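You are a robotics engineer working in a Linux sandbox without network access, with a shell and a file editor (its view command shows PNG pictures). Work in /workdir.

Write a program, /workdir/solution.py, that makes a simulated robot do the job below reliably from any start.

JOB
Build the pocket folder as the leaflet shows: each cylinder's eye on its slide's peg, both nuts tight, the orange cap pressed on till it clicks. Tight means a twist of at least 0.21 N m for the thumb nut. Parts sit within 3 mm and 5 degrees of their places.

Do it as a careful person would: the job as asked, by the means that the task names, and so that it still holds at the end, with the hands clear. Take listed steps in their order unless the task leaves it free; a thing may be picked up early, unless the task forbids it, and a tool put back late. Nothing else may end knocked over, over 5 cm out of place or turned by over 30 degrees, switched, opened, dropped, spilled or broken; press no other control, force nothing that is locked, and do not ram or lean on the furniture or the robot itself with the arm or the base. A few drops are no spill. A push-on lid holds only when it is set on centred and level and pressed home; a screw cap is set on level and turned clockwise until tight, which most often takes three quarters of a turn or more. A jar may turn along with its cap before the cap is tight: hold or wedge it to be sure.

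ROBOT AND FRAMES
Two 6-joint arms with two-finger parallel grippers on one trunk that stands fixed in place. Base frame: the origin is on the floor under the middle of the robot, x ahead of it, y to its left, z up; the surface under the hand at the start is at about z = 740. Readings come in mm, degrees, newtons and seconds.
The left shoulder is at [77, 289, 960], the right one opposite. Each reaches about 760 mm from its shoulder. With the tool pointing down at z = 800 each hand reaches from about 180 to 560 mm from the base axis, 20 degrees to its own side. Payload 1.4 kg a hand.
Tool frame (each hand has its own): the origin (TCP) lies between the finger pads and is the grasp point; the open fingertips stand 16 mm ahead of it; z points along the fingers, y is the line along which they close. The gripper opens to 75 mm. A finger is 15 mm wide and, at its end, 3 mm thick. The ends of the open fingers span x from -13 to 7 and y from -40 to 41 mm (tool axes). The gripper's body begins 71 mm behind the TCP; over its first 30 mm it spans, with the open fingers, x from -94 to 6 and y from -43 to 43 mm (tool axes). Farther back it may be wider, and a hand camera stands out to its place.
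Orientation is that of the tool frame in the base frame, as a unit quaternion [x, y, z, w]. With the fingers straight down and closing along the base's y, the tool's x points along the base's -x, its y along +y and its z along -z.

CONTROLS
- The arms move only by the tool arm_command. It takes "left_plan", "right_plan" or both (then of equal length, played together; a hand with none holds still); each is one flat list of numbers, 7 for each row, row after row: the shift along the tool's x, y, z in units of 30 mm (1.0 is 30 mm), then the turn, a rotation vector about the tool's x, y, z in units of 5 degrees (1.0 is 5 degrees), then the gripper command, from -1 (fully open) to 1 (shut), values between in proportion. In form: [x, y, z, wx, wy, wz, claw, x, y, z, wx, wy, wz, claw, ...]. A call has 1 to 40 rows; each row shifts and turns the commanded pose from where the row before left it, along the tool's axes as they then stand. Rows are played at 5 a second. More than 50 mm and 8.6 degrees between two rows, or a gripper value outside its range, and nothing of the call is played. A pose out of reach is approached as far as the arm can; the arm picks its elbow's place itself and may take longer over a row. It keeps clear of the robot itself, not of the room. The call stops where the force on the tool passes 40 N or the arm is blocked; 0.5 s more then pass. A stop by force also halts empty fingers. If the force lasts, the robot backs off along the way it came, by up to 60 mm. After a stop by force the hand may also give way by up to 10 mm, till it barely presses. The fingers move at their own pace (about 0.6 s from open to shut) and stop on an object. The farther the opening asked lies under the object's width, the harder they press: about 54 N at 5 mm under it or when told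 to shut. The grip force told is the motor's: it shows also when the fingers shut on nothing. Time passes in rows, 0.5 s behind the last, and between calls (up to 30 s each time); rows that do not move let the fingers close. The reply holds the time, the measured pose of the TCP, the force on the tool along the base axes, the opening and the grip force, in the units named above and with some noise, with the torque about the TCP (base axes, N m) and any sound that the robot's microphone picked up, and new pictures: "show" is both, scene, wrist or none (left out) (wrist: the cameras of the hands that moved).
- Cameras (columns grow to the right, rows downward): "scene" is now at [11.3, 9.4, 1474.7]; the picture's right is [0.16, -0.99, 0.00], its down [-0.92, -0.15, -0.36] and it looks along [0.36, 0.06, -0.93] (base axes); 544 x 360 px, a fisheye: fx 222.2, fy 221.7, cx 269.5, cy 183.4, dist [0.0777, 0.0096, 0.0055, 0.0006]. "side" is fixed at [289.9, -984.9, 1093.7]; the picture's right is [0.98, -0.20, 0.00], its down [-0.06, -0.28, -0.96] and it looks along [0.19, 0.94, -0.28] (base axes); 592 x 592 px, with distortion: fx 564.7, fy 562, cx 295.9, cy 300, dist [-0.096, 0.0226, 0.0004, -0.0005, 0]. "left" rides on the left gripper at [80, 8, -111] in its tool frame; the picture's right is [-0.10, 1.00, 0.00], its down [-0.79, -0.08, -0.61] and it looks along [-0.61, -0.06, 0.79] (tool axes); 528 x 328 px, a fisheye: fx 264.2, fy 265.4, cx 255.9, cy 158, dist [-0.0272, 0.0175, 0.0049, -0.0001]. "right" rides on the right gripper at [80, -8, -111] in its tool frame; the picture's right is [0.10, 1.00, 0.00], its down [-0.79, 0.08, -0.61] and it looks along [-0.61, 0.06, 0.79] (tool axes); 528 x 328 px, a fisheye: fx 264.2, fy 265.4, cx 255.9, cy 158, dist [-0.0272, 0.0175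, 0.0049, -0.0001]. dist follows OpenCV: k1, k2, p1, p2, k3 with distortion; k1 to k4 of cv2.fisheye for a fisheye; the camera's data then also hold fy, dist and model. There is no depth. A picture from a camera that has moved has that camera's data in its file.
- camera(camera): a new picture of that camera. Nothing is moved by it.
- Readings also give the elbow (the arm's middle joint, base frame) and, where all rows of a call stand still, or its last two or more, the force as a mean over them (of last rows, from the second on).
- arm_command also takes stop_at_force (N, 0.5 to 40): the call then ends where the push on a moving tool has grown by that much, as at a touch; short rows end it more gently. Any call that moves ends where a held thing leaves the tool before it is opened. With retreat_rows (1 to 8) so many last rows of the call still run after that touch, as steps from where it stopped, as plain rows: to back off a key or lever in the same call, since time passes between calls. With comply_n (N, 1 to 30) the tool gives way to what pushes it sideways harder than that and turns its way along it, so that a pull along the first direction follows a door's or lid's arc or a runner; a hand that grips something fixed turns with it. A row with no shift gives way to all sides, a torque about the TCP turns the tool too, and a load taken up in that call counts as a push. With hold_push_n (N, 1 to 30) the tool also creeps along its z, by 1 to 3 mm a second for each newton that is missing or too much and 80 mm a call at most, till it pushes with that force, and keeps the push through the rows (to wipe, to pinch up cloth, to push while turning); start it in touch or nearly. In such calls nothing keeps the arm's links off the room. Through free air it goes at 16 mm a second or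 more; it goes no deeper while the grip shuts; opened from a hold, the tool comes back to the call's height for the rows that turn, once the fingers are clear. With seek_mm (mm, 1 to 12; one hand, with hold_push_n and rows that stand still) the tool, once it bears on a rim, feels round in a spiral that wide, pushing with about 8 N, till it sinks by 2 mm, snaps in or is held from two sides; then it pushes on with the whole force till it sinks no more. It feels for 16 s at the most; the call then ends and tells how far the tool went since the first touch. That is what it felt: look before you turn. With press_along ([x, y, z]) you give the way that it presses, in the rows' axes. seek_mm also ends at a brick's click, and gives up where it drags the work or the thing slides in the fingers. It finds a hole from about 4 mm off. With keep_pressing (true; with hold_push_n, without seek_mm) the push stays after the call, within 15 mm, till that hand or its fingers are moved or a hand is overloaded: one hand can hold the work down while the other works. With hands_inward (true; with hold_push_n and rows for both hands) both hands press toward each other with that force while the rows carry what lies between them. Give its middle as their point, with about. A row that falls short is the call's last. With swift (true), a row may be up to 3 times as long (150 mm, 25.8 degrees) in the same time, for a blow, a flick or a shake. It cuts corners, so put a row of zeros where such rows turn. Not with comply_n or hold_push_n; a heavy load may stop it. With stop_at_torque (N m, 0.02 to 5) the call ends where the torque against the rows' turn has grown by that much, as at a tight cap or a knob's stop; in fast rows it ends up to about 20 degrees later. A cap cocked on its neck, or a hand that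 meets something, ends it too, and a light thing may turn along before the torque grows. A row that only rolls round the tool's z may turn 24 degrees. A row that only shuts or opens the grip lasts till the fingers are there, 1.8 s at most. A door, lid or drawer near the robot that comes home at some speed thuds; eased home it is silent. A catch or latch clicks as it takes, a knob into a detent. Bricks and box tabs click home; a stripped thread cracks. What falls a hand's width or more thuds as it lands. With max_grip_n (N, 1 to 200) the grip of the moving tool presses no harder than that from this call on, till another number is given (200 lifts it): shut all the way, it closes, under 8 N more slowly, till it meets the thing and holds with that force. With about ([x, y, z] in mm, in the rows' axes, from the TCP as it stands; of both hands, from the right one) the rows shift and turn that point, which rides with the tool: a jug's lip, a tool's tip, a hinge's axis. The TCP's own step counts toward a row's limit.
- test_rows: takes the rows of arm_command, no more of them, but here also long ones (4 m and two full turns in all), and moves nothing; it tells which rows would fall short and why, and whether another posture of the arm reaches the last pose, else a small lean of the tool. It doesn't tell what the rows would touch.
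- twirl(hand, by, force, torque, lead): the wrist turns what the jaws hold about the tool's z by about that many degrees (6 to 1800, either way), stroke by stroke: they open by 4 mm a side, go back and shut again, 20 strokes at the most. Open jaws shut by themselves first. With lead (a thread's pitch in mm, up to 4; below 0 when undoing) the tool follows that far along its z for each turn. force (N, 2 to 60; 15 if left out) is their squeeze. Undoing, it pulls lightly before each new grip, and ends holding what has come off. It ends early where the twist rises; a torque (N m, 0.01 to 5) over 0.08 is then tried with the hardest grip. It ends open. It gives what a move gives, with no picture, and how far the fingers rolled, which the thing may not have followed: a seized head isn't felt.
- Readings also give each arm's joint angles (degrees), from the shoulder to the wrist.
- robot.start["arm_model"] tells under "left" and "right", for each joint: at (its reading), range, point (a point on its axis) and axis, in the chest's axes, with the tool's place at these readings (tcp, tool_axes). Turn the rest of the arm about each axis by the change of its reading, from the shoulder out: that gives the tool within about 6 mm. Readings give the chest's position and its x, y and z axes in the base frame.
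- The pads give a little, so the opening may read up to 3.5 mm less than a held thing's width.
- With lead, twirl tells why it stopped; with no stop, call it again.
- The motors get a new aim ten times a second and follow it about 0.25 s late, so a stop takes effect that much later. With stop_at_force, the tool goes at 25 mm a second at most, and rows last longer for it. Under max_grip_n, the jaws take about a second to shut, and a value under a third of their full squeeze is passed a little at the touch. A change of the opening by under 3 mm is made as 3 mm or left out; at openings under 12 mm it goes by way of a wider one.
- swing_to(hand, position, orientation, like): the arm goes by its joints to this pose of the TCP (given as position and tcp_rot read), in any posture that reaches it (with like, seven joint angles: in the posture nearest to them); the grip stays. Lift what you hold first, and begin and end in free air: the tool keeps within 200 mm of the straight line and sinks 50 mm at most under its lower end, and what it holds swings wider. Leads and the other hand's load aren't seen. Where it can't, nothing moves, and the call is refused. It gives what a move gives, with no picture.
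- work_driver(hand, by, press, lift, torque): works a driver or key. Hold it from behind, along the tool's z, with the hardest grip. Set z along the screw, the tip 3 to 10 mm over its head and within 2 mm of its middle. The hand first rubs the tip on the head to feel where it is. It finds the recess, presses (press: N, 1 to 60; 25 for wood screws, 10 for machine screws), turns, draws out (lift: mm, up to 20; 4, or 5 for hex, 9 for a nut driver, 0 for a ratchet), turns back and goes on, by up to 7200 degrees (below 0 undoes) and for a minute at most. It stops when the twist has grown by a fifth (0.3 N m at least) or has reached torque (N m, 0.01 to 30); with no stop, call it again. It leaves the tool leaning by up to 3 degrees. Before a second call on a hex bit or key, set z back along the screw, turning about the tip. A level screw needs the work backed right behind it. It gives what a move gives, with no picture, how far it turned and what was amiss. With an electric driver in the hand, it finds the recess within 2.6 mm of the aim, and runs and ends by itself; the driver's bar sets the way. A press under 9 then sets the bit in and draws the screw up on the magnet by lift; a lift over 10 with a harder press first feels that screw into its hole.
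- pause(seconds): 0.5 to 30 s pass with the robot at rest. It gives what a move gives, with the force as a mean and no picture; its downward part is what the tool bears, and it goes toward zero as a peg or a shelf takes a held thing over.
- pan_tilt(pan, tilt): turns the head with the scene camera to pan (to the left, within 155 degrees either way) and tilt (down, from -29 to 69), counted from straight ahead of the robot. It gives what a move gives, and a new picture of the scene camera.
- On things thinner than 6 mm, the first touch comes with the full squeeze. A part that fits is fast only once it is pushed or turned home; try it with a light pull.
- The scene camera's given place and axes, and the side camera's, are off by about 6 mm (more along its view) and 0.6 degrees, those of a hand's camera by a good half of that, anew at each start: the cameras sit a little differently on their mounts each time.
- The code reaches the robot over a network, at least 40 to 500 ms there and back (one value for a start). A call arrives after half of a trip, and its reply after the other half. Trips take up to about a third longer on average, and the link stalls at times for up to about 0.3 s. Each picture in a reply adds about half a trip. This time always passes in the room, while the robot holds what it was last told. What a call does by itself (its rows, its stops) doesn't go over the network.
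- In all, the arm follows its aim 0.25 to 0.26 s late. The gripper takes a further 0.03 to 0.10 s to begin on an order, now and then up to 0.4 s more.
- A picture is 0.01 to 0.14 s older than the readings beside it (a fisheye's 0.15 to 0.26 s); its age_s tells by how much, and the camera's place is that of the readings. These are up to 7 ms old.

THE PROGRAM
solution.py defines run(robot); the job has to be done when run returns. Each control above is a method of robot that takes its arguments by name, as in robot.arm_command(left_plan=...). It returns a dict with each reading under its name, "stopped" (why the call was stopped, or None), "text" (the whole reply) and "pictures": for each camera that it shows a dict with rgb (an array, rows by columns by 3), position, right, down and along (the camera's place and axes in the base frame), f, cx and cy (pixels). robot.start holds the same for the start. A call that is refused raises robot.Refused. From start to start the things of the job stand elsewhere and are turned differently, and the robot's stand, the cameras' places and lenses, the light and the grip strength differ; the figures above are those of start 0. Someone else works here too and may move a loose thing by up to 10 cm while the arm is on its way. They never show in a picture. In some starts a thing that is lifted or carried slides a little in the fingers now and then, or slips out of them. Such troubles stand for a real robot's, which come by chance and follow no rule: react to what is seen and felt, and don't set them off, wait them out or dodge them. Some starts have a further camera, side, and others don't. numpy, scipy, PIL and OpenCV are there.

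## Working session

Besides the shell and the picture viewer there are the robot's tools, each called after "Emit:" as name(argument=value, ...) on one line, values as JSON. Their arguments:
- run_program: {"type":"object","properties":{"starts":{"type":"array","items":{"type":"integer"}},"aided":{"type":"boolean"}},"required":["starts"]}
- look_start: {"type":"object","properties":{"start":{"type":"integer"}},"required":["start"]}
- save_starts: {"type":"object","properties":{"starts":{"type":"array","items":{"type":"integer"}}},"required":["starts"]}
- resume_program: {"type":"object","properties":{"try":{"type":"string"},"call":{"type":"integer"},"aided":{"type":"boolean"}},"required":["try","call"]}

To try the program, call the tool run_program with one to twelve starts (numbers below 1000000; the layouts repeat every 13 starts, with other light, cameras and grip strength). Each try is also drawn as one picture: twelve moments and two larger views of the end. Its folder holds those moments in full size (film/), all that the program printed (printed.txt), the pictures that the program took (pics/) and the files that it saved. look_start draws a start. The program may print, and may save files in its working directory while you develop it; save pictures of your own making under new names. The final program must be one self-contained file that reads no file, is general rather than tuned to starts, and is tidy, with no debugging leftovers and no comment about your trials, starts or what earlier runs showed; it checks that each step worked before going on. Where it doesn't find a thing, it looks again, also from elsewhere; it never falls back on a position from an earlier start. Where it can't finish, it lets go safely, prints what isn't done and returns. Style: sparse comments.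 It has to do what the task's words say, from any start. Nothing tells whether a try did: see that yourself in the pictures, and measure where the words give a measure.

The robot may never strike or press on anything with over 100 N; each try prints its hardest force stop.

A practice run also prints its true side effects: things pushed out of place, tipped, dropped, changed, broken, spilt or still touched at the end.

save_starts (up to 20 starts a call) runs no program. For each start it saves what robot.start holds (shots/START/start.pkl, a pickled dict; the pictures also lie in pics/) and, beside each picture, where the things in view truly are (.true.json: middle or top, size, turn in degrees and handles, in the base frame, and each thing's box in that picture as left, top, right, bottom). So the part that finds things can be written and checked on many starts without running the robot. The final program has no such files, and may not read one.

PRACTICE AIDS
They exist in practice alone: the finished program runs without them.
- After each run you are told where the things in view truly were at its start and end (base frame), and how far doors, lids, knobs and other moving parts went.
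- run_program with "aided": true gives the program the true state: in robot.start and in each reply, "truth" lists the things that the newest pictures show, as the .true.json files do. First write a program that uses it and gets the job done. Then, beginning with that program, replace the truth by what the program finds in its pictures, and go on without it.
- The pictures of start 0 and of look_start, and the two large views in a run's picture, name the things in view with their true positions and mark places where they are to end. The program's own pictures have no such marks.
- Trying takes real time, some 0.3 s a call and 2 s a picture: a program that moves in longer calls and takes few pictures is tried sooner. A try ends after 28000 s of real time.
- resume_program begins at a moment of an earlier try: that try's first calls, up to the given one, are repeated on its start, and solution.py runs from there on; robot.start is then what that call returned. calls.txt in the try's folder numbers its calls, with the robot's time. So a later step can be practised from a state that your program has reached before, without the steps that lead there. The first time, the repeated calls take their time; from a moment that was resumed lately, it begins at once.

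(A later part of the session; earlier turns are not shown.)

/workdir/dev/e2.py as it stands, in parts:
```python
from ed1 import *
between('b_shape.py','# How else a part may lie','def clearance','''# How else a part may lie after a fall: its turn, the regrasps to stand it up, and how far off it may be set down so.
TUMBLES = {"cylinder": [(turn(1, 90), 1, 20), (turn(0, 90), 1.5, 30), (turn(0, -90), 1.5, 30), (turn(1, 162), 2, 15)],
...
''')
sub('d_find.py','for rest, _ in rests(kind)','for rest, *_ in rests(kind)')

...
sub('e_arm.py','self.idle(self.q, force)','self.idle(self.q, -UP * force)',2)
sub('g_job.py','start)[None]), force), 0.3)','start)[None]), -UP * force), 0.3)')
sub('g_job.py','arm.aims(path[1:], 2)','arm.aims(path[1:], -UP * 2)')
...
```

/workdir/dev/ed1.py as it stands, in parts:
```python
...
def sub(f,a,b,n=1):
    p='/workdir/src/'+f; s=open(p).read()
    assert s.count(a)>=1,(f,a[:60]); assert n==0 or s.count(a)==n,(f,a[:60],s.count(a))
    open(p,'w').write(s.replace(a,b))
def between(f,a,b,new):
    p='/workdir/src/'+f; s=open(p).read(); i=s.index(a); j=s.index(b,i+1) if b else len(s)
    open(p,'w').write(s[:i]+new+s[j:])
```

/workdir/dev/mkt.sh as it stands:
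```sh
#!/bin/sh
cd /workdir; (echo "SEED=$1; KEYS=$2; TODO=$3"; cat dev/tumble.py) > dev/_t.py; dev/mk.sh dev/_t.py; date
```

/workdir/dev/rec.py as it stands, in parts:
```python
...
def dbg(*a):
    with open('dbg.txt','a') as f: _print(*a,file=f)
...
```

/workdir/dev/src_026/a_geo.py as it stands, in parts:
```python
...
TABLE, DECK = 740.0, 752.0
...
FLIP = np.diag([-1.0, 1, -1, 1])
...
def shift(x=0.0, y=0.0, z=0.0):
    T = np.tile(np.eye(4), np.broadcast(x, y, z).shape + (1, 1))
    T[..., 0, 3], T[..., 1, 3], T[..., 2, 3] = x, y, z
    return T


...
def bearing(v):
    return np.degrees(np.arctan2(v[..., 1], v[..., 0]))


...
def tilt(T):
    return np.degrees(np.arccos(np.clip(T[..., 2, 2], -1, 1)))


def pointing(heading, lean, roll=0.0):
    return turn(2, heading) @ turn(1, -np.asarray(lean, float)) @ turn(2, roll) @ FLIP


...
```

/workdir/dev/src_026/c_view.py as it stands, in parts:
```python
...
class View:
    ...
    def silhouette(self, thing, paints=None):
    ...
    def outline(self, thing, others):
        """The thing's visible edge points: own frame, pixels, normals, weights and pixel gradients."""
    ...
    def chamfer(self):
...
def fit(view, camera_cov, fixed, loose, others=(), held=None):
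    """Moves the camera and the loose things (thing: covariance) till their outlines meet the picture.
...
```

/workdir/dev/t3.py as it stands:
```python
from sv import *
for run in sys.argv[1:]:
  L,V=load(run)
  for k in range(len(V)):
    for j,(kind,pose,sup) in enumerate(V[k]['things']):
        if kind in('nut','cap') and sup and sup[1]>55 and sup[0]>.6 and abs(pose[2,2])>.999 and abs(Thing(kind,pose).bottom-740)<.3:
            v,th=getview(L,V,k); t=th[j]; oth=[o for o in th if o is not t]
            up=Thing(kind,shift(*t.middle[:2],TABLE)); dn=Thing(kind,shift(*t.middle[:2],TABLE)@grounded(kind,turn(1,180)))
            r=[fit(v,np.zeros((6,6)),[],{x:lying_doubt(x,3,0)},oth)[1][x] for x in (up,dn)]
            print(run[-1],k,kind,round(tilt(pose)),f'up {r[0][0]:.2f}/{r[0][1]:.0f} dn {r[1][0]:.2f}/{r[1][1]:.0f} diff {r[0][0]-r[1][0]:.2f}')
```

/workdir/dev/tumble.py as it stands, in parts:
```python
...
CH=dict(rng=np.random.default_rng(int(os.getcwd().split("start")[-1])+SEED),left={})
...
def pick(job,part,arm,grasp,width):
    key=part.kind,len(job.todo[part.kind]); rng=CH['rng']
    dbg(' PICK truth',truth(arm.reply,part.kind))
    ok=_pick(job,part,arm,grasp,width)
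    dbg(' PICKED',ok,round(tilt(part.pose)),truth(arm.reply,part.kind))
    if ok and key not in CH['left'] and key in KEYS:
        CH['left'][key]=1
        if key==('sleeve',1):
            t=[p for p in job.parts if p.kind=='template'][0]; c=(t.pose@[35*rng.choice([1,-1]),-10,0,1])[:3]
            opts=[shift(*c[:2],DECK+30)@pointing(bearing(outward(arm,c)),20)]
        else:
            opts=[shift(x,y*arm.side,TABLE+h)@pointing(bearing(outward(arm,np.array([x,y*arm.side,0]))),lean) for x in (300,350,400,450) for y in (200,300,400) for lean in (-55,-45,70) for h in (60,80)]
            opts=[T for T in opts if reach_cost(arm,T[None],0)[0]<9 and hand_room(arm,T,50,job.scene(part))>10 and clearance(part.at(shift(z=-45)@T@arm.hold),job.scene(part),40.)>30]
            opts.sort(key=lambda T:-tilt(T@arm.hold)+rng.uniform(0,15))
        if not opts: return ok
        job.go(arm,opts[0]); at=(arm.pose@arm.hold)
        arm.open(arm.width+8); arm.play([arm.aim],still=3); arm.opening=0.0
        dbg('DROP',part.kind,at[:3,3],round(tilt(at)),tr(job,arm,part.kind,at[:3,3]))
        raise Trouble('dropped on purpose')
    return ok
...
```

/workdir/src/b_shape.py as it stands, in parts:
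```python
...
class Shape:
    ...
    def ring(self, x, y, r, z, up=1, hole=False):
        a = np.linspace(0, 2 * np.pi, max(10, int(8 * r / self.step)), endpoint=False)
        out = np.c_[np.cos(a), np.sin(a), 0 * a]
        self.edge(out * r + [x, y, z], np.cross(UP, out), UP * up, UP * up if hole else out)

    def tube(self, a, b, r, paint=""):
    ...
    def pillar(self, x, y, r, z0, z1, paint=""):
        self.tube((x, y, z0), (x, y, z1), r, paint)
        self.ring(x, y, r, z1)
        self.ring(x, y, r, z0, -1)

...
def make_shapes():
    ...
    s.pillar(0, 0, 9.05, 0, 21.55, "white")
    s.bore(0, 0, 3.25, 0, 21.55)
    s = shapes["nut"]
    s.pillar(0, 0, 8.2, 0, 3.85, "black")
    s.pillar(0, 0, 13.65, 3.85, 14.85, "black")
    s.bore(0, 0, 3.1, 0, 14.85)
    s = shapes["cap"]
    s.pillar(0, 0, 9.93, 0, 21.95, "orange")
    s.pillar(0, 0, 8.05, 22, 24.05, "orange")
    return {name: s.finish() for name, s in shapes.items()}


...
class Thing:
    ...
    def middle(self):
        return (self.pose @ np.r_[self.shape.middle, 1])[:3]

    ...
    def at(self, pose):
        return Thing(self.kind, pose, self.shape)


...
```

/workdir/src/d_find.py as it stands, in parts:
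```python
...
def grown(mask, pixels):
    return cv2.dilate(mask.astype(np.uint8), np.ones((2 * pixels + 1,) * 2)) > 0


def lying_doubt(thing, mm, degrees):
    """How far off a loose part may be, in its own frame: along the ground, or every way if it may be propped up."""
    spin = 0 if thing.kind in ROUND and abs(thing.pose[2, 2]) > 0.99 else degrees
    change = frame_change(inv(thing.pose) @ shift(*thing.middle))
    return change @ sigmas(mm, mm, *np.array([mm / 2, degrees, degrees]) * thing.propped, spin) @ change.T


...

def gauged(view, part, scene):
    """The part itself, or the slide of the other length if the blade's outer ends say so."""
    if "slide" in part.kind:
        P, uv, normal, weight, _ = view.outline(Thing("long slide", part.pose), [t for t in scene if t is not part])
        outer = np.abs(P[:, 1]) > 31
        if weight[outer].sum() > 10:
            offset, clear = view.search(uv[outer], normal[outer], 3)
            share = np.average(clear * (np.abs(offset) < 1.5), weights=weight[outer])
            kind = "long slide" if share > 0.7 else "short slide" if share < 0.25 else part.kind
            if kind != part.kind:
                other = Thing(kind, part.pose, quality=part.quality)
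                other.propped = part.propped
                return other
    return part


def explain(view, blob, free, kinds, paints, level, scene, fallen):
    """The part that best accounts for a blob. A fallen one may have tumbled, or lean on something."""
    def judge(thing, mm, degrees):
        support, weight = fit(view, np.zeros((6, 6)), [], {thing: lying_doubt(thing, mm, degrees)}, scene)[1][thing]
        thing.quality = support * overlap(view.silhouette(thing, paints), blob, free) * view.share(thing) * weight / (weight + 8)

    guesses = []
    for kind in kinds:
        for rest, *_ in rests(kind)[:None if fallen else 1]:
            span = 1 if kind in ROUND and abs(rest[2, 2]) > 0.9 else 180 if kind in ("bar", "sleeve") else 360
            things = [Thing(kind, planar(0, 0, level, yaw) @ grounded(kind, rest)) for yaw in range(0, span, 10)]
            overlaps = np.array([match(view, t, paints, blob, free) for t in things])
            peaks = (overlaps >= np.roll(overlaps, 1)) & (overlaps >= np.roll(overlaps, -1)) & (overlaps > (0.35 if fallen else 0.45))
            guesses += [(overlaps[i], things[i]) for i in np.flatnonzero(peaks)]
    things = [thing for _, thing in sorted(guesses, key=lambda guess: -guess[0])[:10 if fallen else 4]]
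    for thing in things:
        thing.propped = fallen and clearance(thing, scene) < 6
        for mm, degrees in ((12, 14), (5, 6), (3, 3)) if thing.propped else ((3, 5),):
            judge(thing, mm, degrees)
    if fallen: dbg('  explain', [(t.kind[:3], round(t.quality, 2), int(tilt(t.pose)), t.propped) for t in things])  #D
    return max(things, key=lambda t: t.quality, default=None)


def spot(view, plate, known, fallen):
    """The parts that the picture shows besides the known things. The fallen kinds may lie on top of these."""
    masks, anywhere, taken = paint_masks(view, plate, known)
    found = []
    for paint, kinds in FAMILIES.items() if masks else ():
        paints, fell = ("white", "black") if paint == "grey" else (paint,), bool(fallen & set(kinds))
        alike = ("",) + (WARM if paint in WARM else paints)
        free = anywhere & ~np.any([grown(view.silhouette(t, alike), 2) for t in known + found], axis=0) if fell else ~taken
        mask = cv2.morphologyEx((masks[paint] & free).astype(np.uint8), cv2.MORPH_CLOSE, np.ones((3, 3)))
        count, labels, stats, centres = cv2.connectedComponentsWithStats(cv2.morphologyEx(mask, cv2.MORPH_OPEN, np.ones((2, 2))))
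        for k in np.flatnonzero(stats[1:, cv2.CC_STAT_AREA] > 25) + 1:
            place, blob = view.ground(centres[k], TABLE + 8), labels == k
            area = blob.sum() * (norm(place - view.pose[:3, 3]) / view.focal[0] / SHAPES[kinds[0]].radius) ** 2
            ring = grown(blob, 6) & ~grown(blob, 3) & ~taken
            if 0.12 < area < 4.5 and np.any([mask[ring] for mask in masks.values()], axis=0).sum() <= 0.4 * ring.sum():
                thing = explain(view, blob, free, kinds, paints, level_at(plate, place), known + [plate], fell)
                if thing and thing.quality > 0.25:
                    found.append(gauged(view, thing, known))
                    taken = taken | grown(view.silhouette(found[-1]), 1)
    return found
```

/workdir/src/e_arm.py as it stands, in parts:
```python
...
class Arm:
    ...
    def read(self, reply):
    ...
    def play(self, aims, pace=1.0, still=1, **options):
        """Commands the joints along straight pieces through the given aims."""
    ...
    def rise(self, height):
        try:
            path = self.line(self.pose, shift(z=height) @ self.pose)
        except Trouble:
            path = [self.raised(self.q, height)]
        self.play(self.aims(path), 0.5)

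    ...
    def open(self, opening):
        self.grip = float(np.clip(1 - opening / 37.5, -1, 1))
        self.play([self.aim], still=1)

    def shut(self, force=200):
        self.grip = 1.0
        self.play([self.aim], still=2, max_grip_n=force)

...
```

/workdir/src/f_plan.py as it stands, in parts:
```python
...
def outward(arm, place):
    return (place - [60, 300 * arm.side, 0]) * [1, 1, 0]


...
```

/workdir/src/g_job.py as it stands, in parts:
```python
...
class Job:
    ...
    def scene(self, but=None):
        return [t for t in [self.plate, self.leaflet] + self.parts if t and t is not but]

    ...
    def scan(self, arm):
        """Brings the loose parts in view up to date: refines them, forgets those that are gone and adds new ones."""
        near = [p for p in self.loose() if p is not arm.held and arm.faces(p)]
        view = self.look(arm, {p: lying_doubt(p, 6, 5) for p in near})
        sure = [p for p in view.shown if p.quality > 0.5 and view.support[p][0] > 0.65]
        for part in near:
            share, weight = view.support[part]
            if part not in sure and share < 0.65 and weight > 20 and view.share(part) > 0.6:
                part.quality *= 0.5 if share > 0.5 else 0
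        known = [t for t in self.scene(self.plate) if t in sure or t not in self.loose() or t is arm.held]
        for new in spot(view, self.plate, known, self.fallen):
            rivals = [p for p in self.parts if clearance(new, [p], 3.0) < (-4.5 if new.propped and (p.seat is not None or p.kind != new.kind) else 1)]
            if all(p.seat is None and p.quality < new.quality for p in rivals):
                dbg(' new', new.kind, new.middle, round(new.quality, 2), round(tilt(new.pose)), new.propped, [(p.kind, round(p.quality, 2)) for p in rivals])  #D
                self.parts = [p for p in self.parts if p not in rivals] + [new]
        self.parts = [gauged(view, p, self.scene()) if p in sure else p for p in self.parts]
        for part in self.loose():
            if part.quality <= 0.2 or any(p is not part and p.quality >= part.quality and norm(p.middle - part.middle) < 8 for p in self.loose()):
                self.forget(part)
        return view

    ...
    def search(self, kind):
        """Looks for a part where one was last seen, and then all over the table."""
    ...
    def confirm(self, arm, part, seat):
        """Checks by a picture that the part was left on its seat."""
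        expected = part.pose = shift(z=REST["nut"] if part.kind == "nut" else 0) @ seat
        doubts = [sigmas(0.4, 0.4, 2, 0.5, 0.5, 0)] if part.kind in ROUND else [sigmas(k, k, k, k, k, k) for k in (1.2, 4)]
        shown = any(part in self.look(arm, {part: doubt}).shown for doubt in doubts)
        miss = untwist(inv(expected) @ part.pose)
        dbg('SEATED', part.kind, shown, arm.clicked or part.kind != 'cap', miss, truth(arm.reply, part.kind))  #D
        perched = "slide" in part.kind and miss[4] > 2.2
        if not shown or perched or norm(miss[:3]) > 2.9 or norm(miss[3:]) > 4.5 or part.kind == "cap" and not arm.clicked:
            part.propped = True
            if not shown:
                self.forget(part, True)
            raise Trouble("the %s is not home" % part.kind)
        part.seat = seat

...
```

View /workdir/v/a.png

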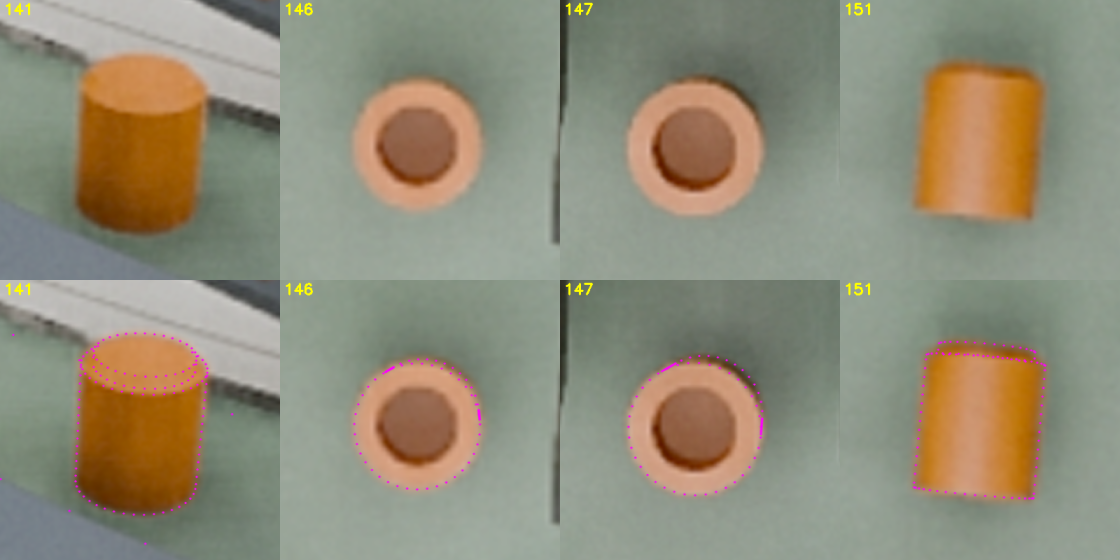

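```bash
cd /workdir/dev; cat > e3.py <<'E'
from ed1 import *
sub('b_shape.py','''    s.pillar(0, 0, 8.05, 22, 24.05, "orange")
''','''    s.tube((0, 0, 22), (0, 0, 24.05), 8.05, "orange")
    s.ring(0, 0, 8.05, 24.05)
    s.ring(0, 0, 6.2, 0, -1, True)
''')
between('d_find.py','def gauged','def explain','''def gauged(view, part, scene, fallen=False):
    """The part itself, or its likeness if the edges say so: the slide of the other length, a nut or a cap the other way up."""
    others, likeness = [t for t in scene if t is not part], part
    if "slide" in part.kind:
        P, uv, normal, weight, _ = view.outline(Thing("long slide", part.pose), others)
        outer = np.abs(P[:, 1]) > 31
        if weight[outer].sum() > 10:
            offset, clear = view.search(uv[outer], normal[outer], 3)
            share = np.average(clear * (np.abs(offset) < 1.5), weights=weight[outer])
            kind = "long slide" if share > 0.7 else "short slide" if share < 0.25 else part.kind
            likeness = part if kind == part.kind else Thing(kind, part.pose)
    elif fallen and part.kind in ("nut", "cap"):
        ways = [part.at(part.pose), part.at(part.pose @ shift(z=2 * part.shape.middle[2]) @ FLIP)]
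        supports = [fit(view, np.zeros((6, 6)), [], {way: lying_doubt(way, 3, 3)}, others)[1][way] for way in ways]
        same, other = [(share - 0.5) * weight for share, weight in supports]
        dbg('  flip?', part.kind, round(tilt(part.pose)), round(same), round(other))  #D
        likeness = ways[1] if other > same + 7 else part
    likeness.quality, likeness.propped = part.quality, part.propped
    return likeness


def outlined(view, template, known):
    """The patches on the template's bright face that strange edges enclose."""
    face = ~grown(~view.silhouette(template, ("white",)), 3)
    face &= ~grown(np.any([view.silhouette(t, ("", "black", "brass") if t.kind in ("plate", "template") else None) for t in known], axis=0), 4)
    count, labels = cv2.connectedComponents(grown(face & view.free & (view.chamfer().min(0) == 0), 2).astype(np.uint8))
    patches = np.zeros(face.shape, np.uint8)
    for k in range(1, count):
        cv2.fillConvexPoly(patches, cv2.convexHull(np.argwhere(labels == k)[:, ::-1]), 1)
    return ~grown(patches == 0, 2)


''')
sub('d_find.py','''        mask = cv2.morphologyEx((masks[paint] & free).astype(np.uint8), cv2.MORPH_CLOSE, np.ones((3, 3)))
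''','''        mask = masks[paint] & free
        for template in [t for t in known if t.kind == "template" and paint == "white" and fell]:
            patches = outlined(view, template, known + [plate])
            mask, free = mask | patches, free | grown(patches, 3)
        mask = cv2.morphologyEx(mask.astype(np.uint8), cv2.MORPH_CLOSE, np.ones((3, 3)))
''')
sub('d_find.py','found.append(gauged(view, thing, known))','found.append(gauged(view, thing, known, fell))')
sub('g_job.py','gauged(view, p, self.scene()) if p in sure','gauged(view, p, self.scene(), p.kind in self.fallen) if p in sure')
sub('g_job.py','miss[4] > 2.2','miss[2] + miss[4] > 4.2')
E
python3 e3.py; sed -i 's/^            print(run.*/            print(run[-1],k,kind,round(tilt(pose)),*[round((a-.5)*b) for a,b in r])/' t3.py; python3 t3.py 027_start9 027_start1 | grep cap | paste - - - - -
python3 - <<'E'
s=open('/workdir/dev/tumble.py').read()
s=s.replace("arm.open(arm.width+8); arm.play([arm.aim],still=3); arm.opening=0.0","arm.open(arm.width+8); arm.play([arm.aim],still=3); arm.rise(35); arm.shut()")
s=s.replace("opts=[shift(*c[:2],DECK+30)@pointing(bearing(outward(arm,c)),20)]","opts=[shift(*c[:2],DECK+35)@pointing(bearing(outward(arm,c)),rng.choice([20,50]))]")
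s=s.replace("for lean in (-55,-45,70) for h in (60,80)]","for lean in (-55,-45,70) for h in (60,80,100,130)]").replace("rng.uniform(0,15)","rng.uniform(0,40)")
s=s.replace("if ok and key not in CH['left'] and key in KEYS:\n        CH['left'][key]=1","if ok and not part.askew and CH['left'].get(key,0)<KEYS.count(key):\n        CH['left'][key]=CH['left'].get(key,0)+1")
open('/workdir/dev/tumble.py','w').write(s)
E
./mkt.sh 0 '[("cylinder",4)]*2+[("cylinder",3)]*2+[("sleeve",2)]*2+[("sleeve",1)]*2+[("nut",2)]*2+[("cap",1)]*2' '[("template",1),("long slide",2),("cylinder",2),("sleeve",2),("nut",1),("cap",1)]'
```

```text
9 1 cap 0 15 17	9 2 cap 0 18 19	9 9 cap 0 19 20	9 12 cap 0 19 18	9 75 cap 0 25 24
9 116 cap 0 36 26	9 118 cap 0 35 30	9 141 cap 0 48 39	9 142 cap 0 30 27	9 143 cap 0 38 30
9 144 cap 0 20 20	9 146 cap 180 13 46	9 147 cap 180 -15 46	1 11 cap 0 29 20	1 37 cap 0 26 21
1 51 cap 0 27 25	1 59 cap 0 55 49	1 62 cap 0 33 27	1 67 cap 0 17 8	1 68 cap 0 57 29
1 98 cap 0 39 28	1 99 cap 0 55 28	1 100 cap 0 53 24	1 101 cap 0 37 16	
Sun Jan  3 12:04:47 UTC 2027
```

Emit:
run_program(starts=[2,4], aided=true)

```text
start 2: the program ran to its end; ended at 1026 s after 508 calls; force stops 0; side effects: none; picture: runs/028_start2/film.png
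truly, at the start (base frame, mm): pocket template middle [216.0, 6.0, 750.0], turned 59.0 degrees; long folding slide middle [477.0, 301.0, 752.0], turned 141.0 degrees; air cylinder middle [478.0, -493.0, 757.0], turned -18.0 degrees; long folding slide middle [446.0, 140.0, 752.0], turned 110.0 degrees; air cylinder middle [481.0, -587.0, 757.0], turned 46.0 degrees; short folding slide middle [642.0, 362.0, 752.0], turned 45.0 degrees; air cylinder middle [263.0, -162.0, 757.0], turned -173.0 degrees; short folding slide middle [555.0, 164.0, 752.0], turned -125.0 degrees; air cylinder middle [714.0, -439.0, 757.0], turned -150.0 degrees; bridge bar middle [243.0, -518.0, 745.0], turned 23.0 degrees; spacer sleeve middle [450.0, -655.0, 751.0], turned 147.0 degrees; spacer sleeve middle [559.0, -452.0, 751.0], turned 146.0 degrees; thumb nut middle [643.0, -339.0, 747.0], turned 120.0 degrees; thumb nut middle [376.0, -367.0, 747.0], turned 46.0 degrees; size coding cap middle [585.0, -363.0, 752.0], turned 19.0 degrees
truly, at the end (base frame, mm): pocket template middle [457.0, -120.0, 762.0], turned -90.0 degrees; long folding slide middle [441.0, -210.0, 764.0], turned -90.0 degrees; air cylinder middle [441.0, -257.0, 769.0], turned -90.0 degrees; long folding slide middle [441.0, -29.0, 764.0], turned 90.0 degrees; air cylinder middle [440.0, 18.0, 769.0], turned 90.0 degrees; short folding slide middle [642.0, 362.0, 752.0], turned 45.0 degrees; air cylinder middle [263.0, -162.0, 757.0], turned -173.0 degrees; short folding slide middle [555.0, 164.0, 752.0], turned -125.0 degrees; air cylinder middle [714.0, -439.0, 757.0], turned -150.0 degrees; bridge bar middle [243.0, -518.0, 745.0], turned 23.0 degrees; spacer sleeve middle [495.0, -22.0, 763.0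], turned -90.0 degrees; spacer sleeve middle [496.0, -218.0, 763.0], turned 166.0 degrees; thumb nut middle [643.0, -339.0, 747.0], turned 120.0 degrees; thumb nut middle [495.0, -218.0, 797.0], turned 17.0 degrees; size coding cap middle [393.0, -255.0, 764.0], turned 37.0 degrees; folded jeans middle [532.0, 834.0, 846.0], turned 84.0 degrees
Trying again: the left arm fell short: stopped in row 5 (left hand): the held thing left the tool; the commanded pose is now the measured one.
Trying again: dropped on purpose.
Trying again: dropped on purpose.
Trying again: dropped on purpose.

start 4: the program ran to its end; ended at 957 s after 479 calls; force stops 0; side effects: none; picture: runs/028_start4/film.png
truly, at the start (base frame, mm): pocket template middle [493.0, 367.0, 750.0], turned -90.0 degrees; long folding slide middle [452.0, 602.0, 752.0], turned 161.0 degrees; air cylinder middle [362.0, -139.0, 757.0], turned 52.0 degrees; long folding slide middle [664.0, 424.0, 752.0], turned -177.0 degrees; air cylinder middle [384.0, 71.0, 757.0], turned -171.0 degrees; short folding slide middle [740.0, 293.0, 752.0], turned 60.0 degrees; air cylinder middle [406.0, 200.0, 757.0], turned 179.0 degrees; short folding slide middle [374.0, 481.0, 752.0], turned -150.0 degrees; air cylinder middle [684.0, -269.0, 757.0], turned -178.0 degrees; bridge bar middle [362.0, -288.0, 745.0], turned -5.0 degrees; spacer sleeve middle [531.0, -291.0, 751.0], turned 2.0 degrees; spacer sleeve middle [541.0, -149.0, 751.0], turned -118.0 degrees; thumb nut middle [795.0, -280.0, 747.0], turned -27.0 degrees; thumb nut middle [501.0, -203.0, 747.0], turned 37.0 degrees; size coding cap middle [620.0, -127.0, 752.0], turned -80.0 degrees
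truly, at the end (base frame, mm): pocket template middle [506.0, 80.0, 762.0], turned -90.0 degrees; long folding slide middle [491.0, 170.0, 764.0], turned 89.0 degrees; air cylinder middle [491.0, -58.0, 769.0], turned -89.0 degrees; long folding slide middle [491.0, -11.0, 764.0], turned -90.0 degrees; air cylinder middle [491.0, 218.0, 769.0], turned 91.0 degrees; short folding slide middle [740.0, 293.0, 752.0], turned 60.0 degrees; air cylinder middle [406.0, 200.0, 757.0], turned 179.0 degrees; short folding slide middle [374.0, 481.0, 752.0], turned -150.0 degrees; air cylinder middle [684.0, -269.0, 757.0], turned -178.0 degrees; bridge bar middle [362.0, -288.0, 745.0], turned -5.0 degrees; spacer sleeve middle [545.0, 178.0, 763.0], turned -166.0 degrees; spacer sleeve middle [545.0, -18.0, 763.0], turned -88.0 degrees; thumb nut middle [795.0, -280.0, 747.0], turned -27.0 degrees; thumb nut middle [545.0, -18.0, 797.0], turned 26.0 degrees; size coding cap middle [443.0, -55.0, 764.0], turned -180.0 degrees; leaflet middle [832.0, 5.0, 873.0], turned -85.0 degrees
Trying again: dropped on purpose.
Trying again: dropped on purpose.
```

```bash
cd /workdir; ls runs | tail -20; grep -E "PLAN|PICK|DROP|SEATED|Trying|flip| new .*True" runs/028_start*/dbg.txt | cut -c1-220 | head -120
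```

```text
023_start5
023_start6
024_start1
024_start2
024_start3
024_start4
024_start5
024_start6
025_start2
025_start3
025_start4
025_start6
026_start0
026_start7
026_start8
026_start9
027_start1
027_start9
028_start2
028_start4
runs/028_start2/dbg.txt:PLAN template [213.92  12.95 750.  ] 7.7 right True 45.0 15.0 [  45.   40.  109.   43.   46. -109.] [ 33.  29. 132. -23. 112.  25.]
runs/028_start2/dbg.txt: PICK truth []
runs/028_start2/dbg.txt: PICKED True 0 [(259, 8, 797, 59, 1)]
runs/028_start2/dbg.txt:SEATED template True True [-0.27  0.14  0.52  0.3   0.05 -0.14] [(457, -120, 762, -90, 0)]
runs/028_start2/dbg.txt:PLAN long slide [442.59 147.03 752.1 ] 1.6 left True 10.0 42.3 [22. 43. 95. 31. 97. 41.] [40. 61. 58. 50. 96. 40.]
runs/028_start2/dbg.txt: PICK truth []
runs/028_start2/dbg.txt: PICKED True 0 [(444, 141, 783, 110, 0)]
runs/028_start2/dbg.txt:Trying again: the left arm fell short: stopped in row 5 (left hand): the held thing left the tool; the commanded pose is now the measured one.
runs/028_start2/dbg.txt:PLAN long slide [461.61 133.78 752.1 ] 1.3 left True 10.0 42.3 [22. 47. 89. 35. 97. 44.] [40. 61. 59. 50. 96. 40.]
runs/028_start2/dbg.txt: PICK truth []
runs/028_start2/dbg.txt: PICKED True 0 [(462, 127, 782, 112, 1)]
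runs/028_start2/dbg.txt:SEATED long slide True True [ 0.4  -0.09 -0.23  0.08  0.45 -0.08] [(441, -29, 764, 90, 0)]
runs/028_start2/dbg.txt:PLAN long slide [472.14 310.14 752.1 ] 8.6 left False 0.0 42.3 [-5. 49. 87. 42. 90. 46.] [ 37.  34. 114.  29.  90.   7.]
runs/028_start2/dbg.txt: PICK truth [(441, -29, 764, 90, 0)]
runs/028_start2/dbg.txt: PICKED True 0 [(478, 301, 783, 141, 0)]
runs/028_start2/dbg.txt:PLAN long slide [305.   119.77 752.1 ] 1.4 right True 0.0 42.3 [ 65.  60.  65.  53.  89. -84.] [11. 47. 88. 44. 89. 11.]
runs/028_start2/dbg.txt: PICK truth []
runs/028_start2/dbg.txt: PICKED True 0 [(309, 114, 782, 59, 0)]
runs/028_start2/dbg.txt:SEATED long slide True True [-0.59  0.28 -0.78  0.37  0.08 -0.06] [(441, -210, 764, -90, 0)]
runs/028_start2/dbg.txt:PLAN cylinder [ 478.12 -485.4   756.85] 1.2 right True 5.0 29.6 [-25.  62.  59.  52.  89.  -7.] [ -1.  36. 106.  37.  94.  89.]
runs/028_start2/dbg.txt: PICK truth []
runs/028_start2/dbg.txt: PICKED True 0 [(476, -494, 787, -18, 0)]
runs/028_start2/dbg.txt:SEATED cylinder True True [-0.23 -0.44  0.29  0.41 -0.14 -0.05] [(441, -257, 769, -90, 0)]
runs/028_start2/dbg.txt:PLAN cylinder [ 481.6  -578.8   756.85] 1.9 right True 15.0 29.6 [-34.  64.  54.  57.  75. -79.] [ 41.  59.  62.  47.  78. -47.]
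runs/028_start2/dbg.txt: PICK truth [(441, -257, 769, -90, 0)]
runs/028_start2/dbg.txt: PICKED True 0 [(475, -583, 787, 46, 0)]
runs/028_start2/dbg.txt:SEATED cylinder True True [ 0.45  0.24  0.45  0.24 -0.2  -0.12] [(440, 18, 769, 90, 0)]
runs/028_start2/dbg.txt:PLAN sleeve [ 559.28 -443.92  750.77] 1.4 right True 10.0 18.0 [ -9.  64.  59.  54. 100. -99.] [ 21.  48.  88.  43. 100. -89.]
runs/028_start2/dbg.txt: PICK truth []
runs/028_start2/dbg.txt: PICKED True 0 [(557, -451, 779, 146, 1)]
runs/028_start2/dbg.txt:SEATED sleeve True True [ 0.38 -0.37  1.05  0.2   0.4  -0.  ] [(496, -218, 763, 166, 0)]
runs/028_start2/dbg.txt:PLAN sleeve [ 451.49 -646.79  750.77] 1.7 right True 20.0 18.0 [-44.  59.  64.  36.  82. -22.] [32. 54. 72. 32. 87. -7.]
runs/028_start2/dbg.txt: PICK truth [(496, -218, 763, 166, 0)]
runs/028_start2/dbg.txt: PICKED False 0 [(450, -655, 751, 147, 0)]
runs/028_start2/dbg.txt:PLAN sleeve [ 450.56 -646.43  750.78] 1.7 right True 20.0 18.0 [-43.  58.  67.  33.  89.  -3.] [ 32.  55.  71.  33.  83. -16.]
runs/028_start2/dbg.txt: PICK truth [(450, -655, 751, 147, 0)]
runs/028_start2/dbg.txt: PICKED True 0 [(449, -653, 779, 147, 1)]
runs/028_start2/dbg.txt:DROP sleeve [444.3  -64.18 763.03] 2 [(443, -72, 766, -139, 0), (496, -218, 763, 166, 0)]
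runs/028_start2/dbg.txt:Trying again: dropped on purpose.
runs/028_start2/dbg.txt: new sleeve [393.66 -64.2  762.89] 0.33 71 True []
runs/028_start2/dbg.txt: new sleeve [442.98 -63.36 763.29] 0.4 2 True []
runs/028_start2/dbg.txt:PLAN sleeve [442.98 -63.36 763.29] 8.6 right False 0.0 18.0 [ 35.  53.  73.  50.  89. -44.] [ 34.  30. 119.  29.  89.  74.]
runs/028_start2/dbg.txt: PICK truth [(443, -72, 766, -139, 0)]
runs/028_start2/dbg.txt: PICKED True 2 [(444, -72, 819, -139, 0)]
runs/028_start2/dbg.txt:PLAN sleeve [303.1  -80.51 750.77] 1.5 right True 10.0 18.0 [ 47.  43.  99.  46.  93. -22.] [ 41.  61.  61.  55.  99. -98.]
runs/028_start2/dbg.txt: PICK truth []
runs/028_start2/dbg.txt: PICKED True 0 [(307, -86, 785, 100, 0)]
runs/028_start2/dbg.txt:DROP sleeve [ 454.53 -147.61  758.87] 30 [(461, -156, 766, 47, 0), (496, -218, 763, 166, 0)]
runs/028_start2/dbg.txt:Trying again: dropped on purpose.
runs/028_start2/dbg.txt: new sleeve [ 405.6  -120.64  754.43] 0.29 25 True []
runs/028_start2/dbg.txt: new sleeve [ 460.88 -147.6   762.09] 0.43 1 True []
runs/028_start2/dbg.txt:PLAN sleeve [ 460.88 -147.6   762.09] 8.8 right False 0.0 18.0 [14. 47. 86. 45. 90. 65.] [ 18.  26. 127.  26.  89.  18.]
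runs/028_start2/dbg.txt: PICK truth []
runs/028_start2/dbg.txt: PICKED True 2 [(461, -156, 818, 48, 0)]
runs/028_start2/dbg.txt:PLAN sleeve [ 304.36 -199.9   750.77] 1.5 right True 15.0 18.0 [  8.  34. 118.  38.  80.  38.] [ 43.  61.  62.  53. 104. -97.]
runs/028_start2/dbg.txt: PICK truth []
runs/028_start2/dbg.txt: PICKED True 0 [(308, -207, 785, 98, 1)]
runs/028_start2/dbg.txt:SEATED sleeve True True [-0.19  0.34  1.64 -0.15 -0.11 -0.  ] [(495, -22, 763, -90, 0)]
runs/028_start2/dbg.txt:PLAN nut [ 376.13 -359.89  747.42] 0.8 right True 0.0 27.2 [-14.  37. 110.  32.  90.   7.] [ 6. 50. 73. 55. 89. 56.]
runs/028_start2/dbg.txt: PICK truth []
runs/028_start2/dbg.txt: PICKED True 0 [(376, -367, 780, 46, 0)]
runs/028_start2/dbg.txt:SEATED nut True True [ 0.03 -0.29 -1.42 -0.07 -0.22 -0.  ] [(495, -218, 797, 17, 0)]
runs/028_start2/dbg.txt:PLAN cap [ 586.01 -354.09  752.02] 1.7 right True 20.0 19.6 [-7. 59. 66. 33. 90.  3.] [ 10.  28. 119.  32. 109.  91.]
runs/028_start2/dbg.txt: PICK truth []
runs/028_start2/dbg.txt: PICKED True 0 [(583, -365, 780, 19, 0)]
runs/028_start2/dbg.txt:DROP cap [ 282.44 -295.66  800.82] 65 [(344, -318, 750, 100, 90)]
runs/028_start2/dbg.txt:Trying again: dropped on purpose.
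runs/028_start2/dbg.txt:  flip? cap 90 31 19
runs/028_start2/dbg.txt:PLAN cap [ 344.23 -310.83  749.93] 15.7 right False 80.0 19.6 [ -1.  38. 111.  39.  91. -10.] [ 10.  33. 130.  15. 144.  90.]
runs/028_start2/dbg.txt: PICK truth []
runs/028_start2/dbg.txt:  flip? cap 90 41 12
runs/028_start2/dbg.txt: PICKED True 90 [(347, -318, 784, 100, 89)]
runs/028_start2/dbg.txt:  flip? cap 0 37 31
runs/028_start2/dbg.txt:PLAN cap [ 373.04 -346.76  752.03] 1.1 right True 0.0 19.6 [ -4.  33. 117.  29.  90. -53.] [ 14.  33. 112.  33.  89. -56.]
runs/028_start2/dbg.txt: PICK truth []
runs/028_start2/dbg.txt:  flip? cap 0 44 34
runs/028_start2/dbg.txt: PICKED True 0 [(376, -354, 787, 17, 0)]
runs/028_start2/dbg.txt:SEATED cap True True [ 0.03 -0.07  0.58  0.04 -0.24 -0.  ] [(393, -255, 764, 37, 0)]
runs/028_start4/dbg.txt:PLAN template [494.54 366.26 750.  ] 1.5 left True 10.0 15.0 [-8. 49. 86. 36. 90. -6.] [26. 61. 58. 52. 95. 28.]
runs/028_start4/dbg.txt: PICK truth []
runs/028_start4/dbg.txt: PICKED True 0 [(490, 365, 776, -90, 1)]
runs/028_start4/dbg.txt:SEATED template True True [-0.45  0.65  0.31  0.17 -0.19  0.1 ] [(506, 80, 762, -90, 0)]
runs/028_start4/dbg.txt:PLAN long slide [451.9  602.28 752.1 ] 1.2 left True 10.0 42.3 [-39.  61.  61.  49.  98.  35.] [16. 50. 79. 41. 94. 18.]
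runs/028_start4/dbg.txt: PICK truth []
runs/028_start4/dbg.txt: PICKED False 0 [(452, 602, 752, 161, 0)]
runs/028_start4/dbg.txt:PLAN long slide [454.02 601.74 752.1 ] 1.3 left True 10.0 42.3 [-39.  62.  60.  50.  98.  34.] [16. 50. 79. 41. 94. 18.]
runs/028_start4/dbg.txt: PICK truth [(452, 602, 752, 161, 0)]
runs/028_start4/dbg.txt: PICKED True 0 [(450, 599, 778, 161, 1)]
runs/028_start4/dbg.txt:SEATED long slide True True [ 0.18  0.03 -0.14 -0.29 -0.15 -0.88] [(491, 170, 764, 89, 0)]
runs/028_start4/dbg.txt:PLAN long slide [666.08 423.87 752.1 ] 9.7 left False 40.0 21.5 [-12.  66.  60.  15.  86.  -5.] [  1.  56.  77.  25. 126.  57.]
runs/028_start4/dbg.txt: PICK truth [(491, 170, 764, 89, 0)]
runs/028_start4/dbg.txt: PICKED True 0 [(659, 422, 775, -177, 1)]
runs/028_start4/dbg.txt:PLAN long slide [584.63 359.87 752.1 ] 1.9 left True 20.0 42.3 [ -7.  60.  63.  40.  80. -33.] [ 38.  63.  55.  46. 103.  39.]
runs/028_start4/dbg.txt: PICK truth [(583, 359, 752, -120, 0)]
runs/028_start4/dbg.txt: PICKED True 0 [(579, 359, 776, -119, 1)]
runs/028_start4/dbg.txt:SEATED long slide True True [ 0.48 -0.41  0.42  0.09  0.67  0.07] [(491, -11, 764, -90, 0)]
runs/028_start4/dbg.txt:PLAN cylinder [385.4   71.59 756.85] 1.1 left True 0.0 29.6 [33. 46. 92. 42. 91. 44.] [ 15.  50.  81.  49.  91. -72.]
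runs/028_start4/dbg.txt: PICK truth []
runs/028_start4/dbg.txt: PICKED True 0 [(382, 73, 787, -171, 0)]
runs/028_start4/dbg.txt:SEATED cylinder True True [ 0.28 -0.17  0.09 -0.31 -0.04  0.26] [(491, 218, 769, 91, 0)]
runs/028_start4/dbg.txt:PLAN cylinder [ 362.99 -139.57  756.85] 1.9 right True 10.0 29.6 [ 32.  53.  82.  57.  91. -23.] [ 19.  54.  76.  48.  78. 104.]
runs/028_start4/dbg.txt: PICK truth []
runs/028_start4/dbg.txt: PICKED True 0 [(362, -139, 790, 52, 1)]
runs/028_start4/dbg.txt:SEATED cylinder True True [-0.02  0.32  0.84 -0.49 -0.41  0.09] [(491, -58, 769, -89, 0)]
runs/028_start4/dbg.txt:PLAN sleeve [ 543.57 -149.05  750.77] 4.0 right True 25.0 18.0 [18. 52. 79. 26. 95. 12.] [29. 65. 52. 40. 87. -5.]
runs/028_start4/dbg.txt: PICK truth []
runs/028_start4/dbg.txt: PICKED True 0 [(543, -149, 782, -118, 0)]
runs/028_start4/dbg.txt:SEATED sleeve True True [ 0.07 -0.22  0.75 -0.04 -0.31  0.  ] [(545, -18, 763, -88, 0)]
runs/028_start4/dbg.txt:PLAN sleeve [ 532.5  -292.75  750.77] 8.7 right False 0.0 18.0 [-5. 57. 71. 54. 88. 91.] [ 40.  33. 116.  33.  88. -84.]
runs/028_start4/dbg.txt: PICK truth [(545, -18, 763, -88, 0)]
runs/028_start4/dbg.txt: PICKED True 0 [(530, -291, 782, 3, 0)]
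runs/028_start4/dbg.txt:DROP sleeve [506.64 129.16 769.39] 50 [(492, 115, 764, 132, 90), (545, -18, 763, -88, 0)]
runs/028_start4/dbg.txt:Trying again: dropped on purpose.
runs/028_start4/dbg.txt: new sleeve [496.27 116.11 762.16] 0.55 88 True []
runs/028_start4/dbg.txt:PLAN sleeve [496.27 116.11 762.16] 27.1 left False 80.0 18.0 [17. 66. 51. 66. 84. 60.] [ 12.  35. 128.  15.  36. -84.]
runs/028_start4/dbg.txt: PICK truth []
runs/028_start4/dbg.txt: PICKED True 90 [(488, 117, 812, 131, 89)]
runs/028_start4/dbg.txt:PLAN sleeve [339.65 129.08 750.77] 1.2 left True 5.0 18.0 [ 35.  41. 101.  42.  92. -13.] [ 22.  59.  63.  56.  96. -96.]
runs/028_start4/dbg.txt: PICK truth []
runs/028_start4/dbg.txt: PICKED True 0 [(337, 128, 784, -28, 180)]
```

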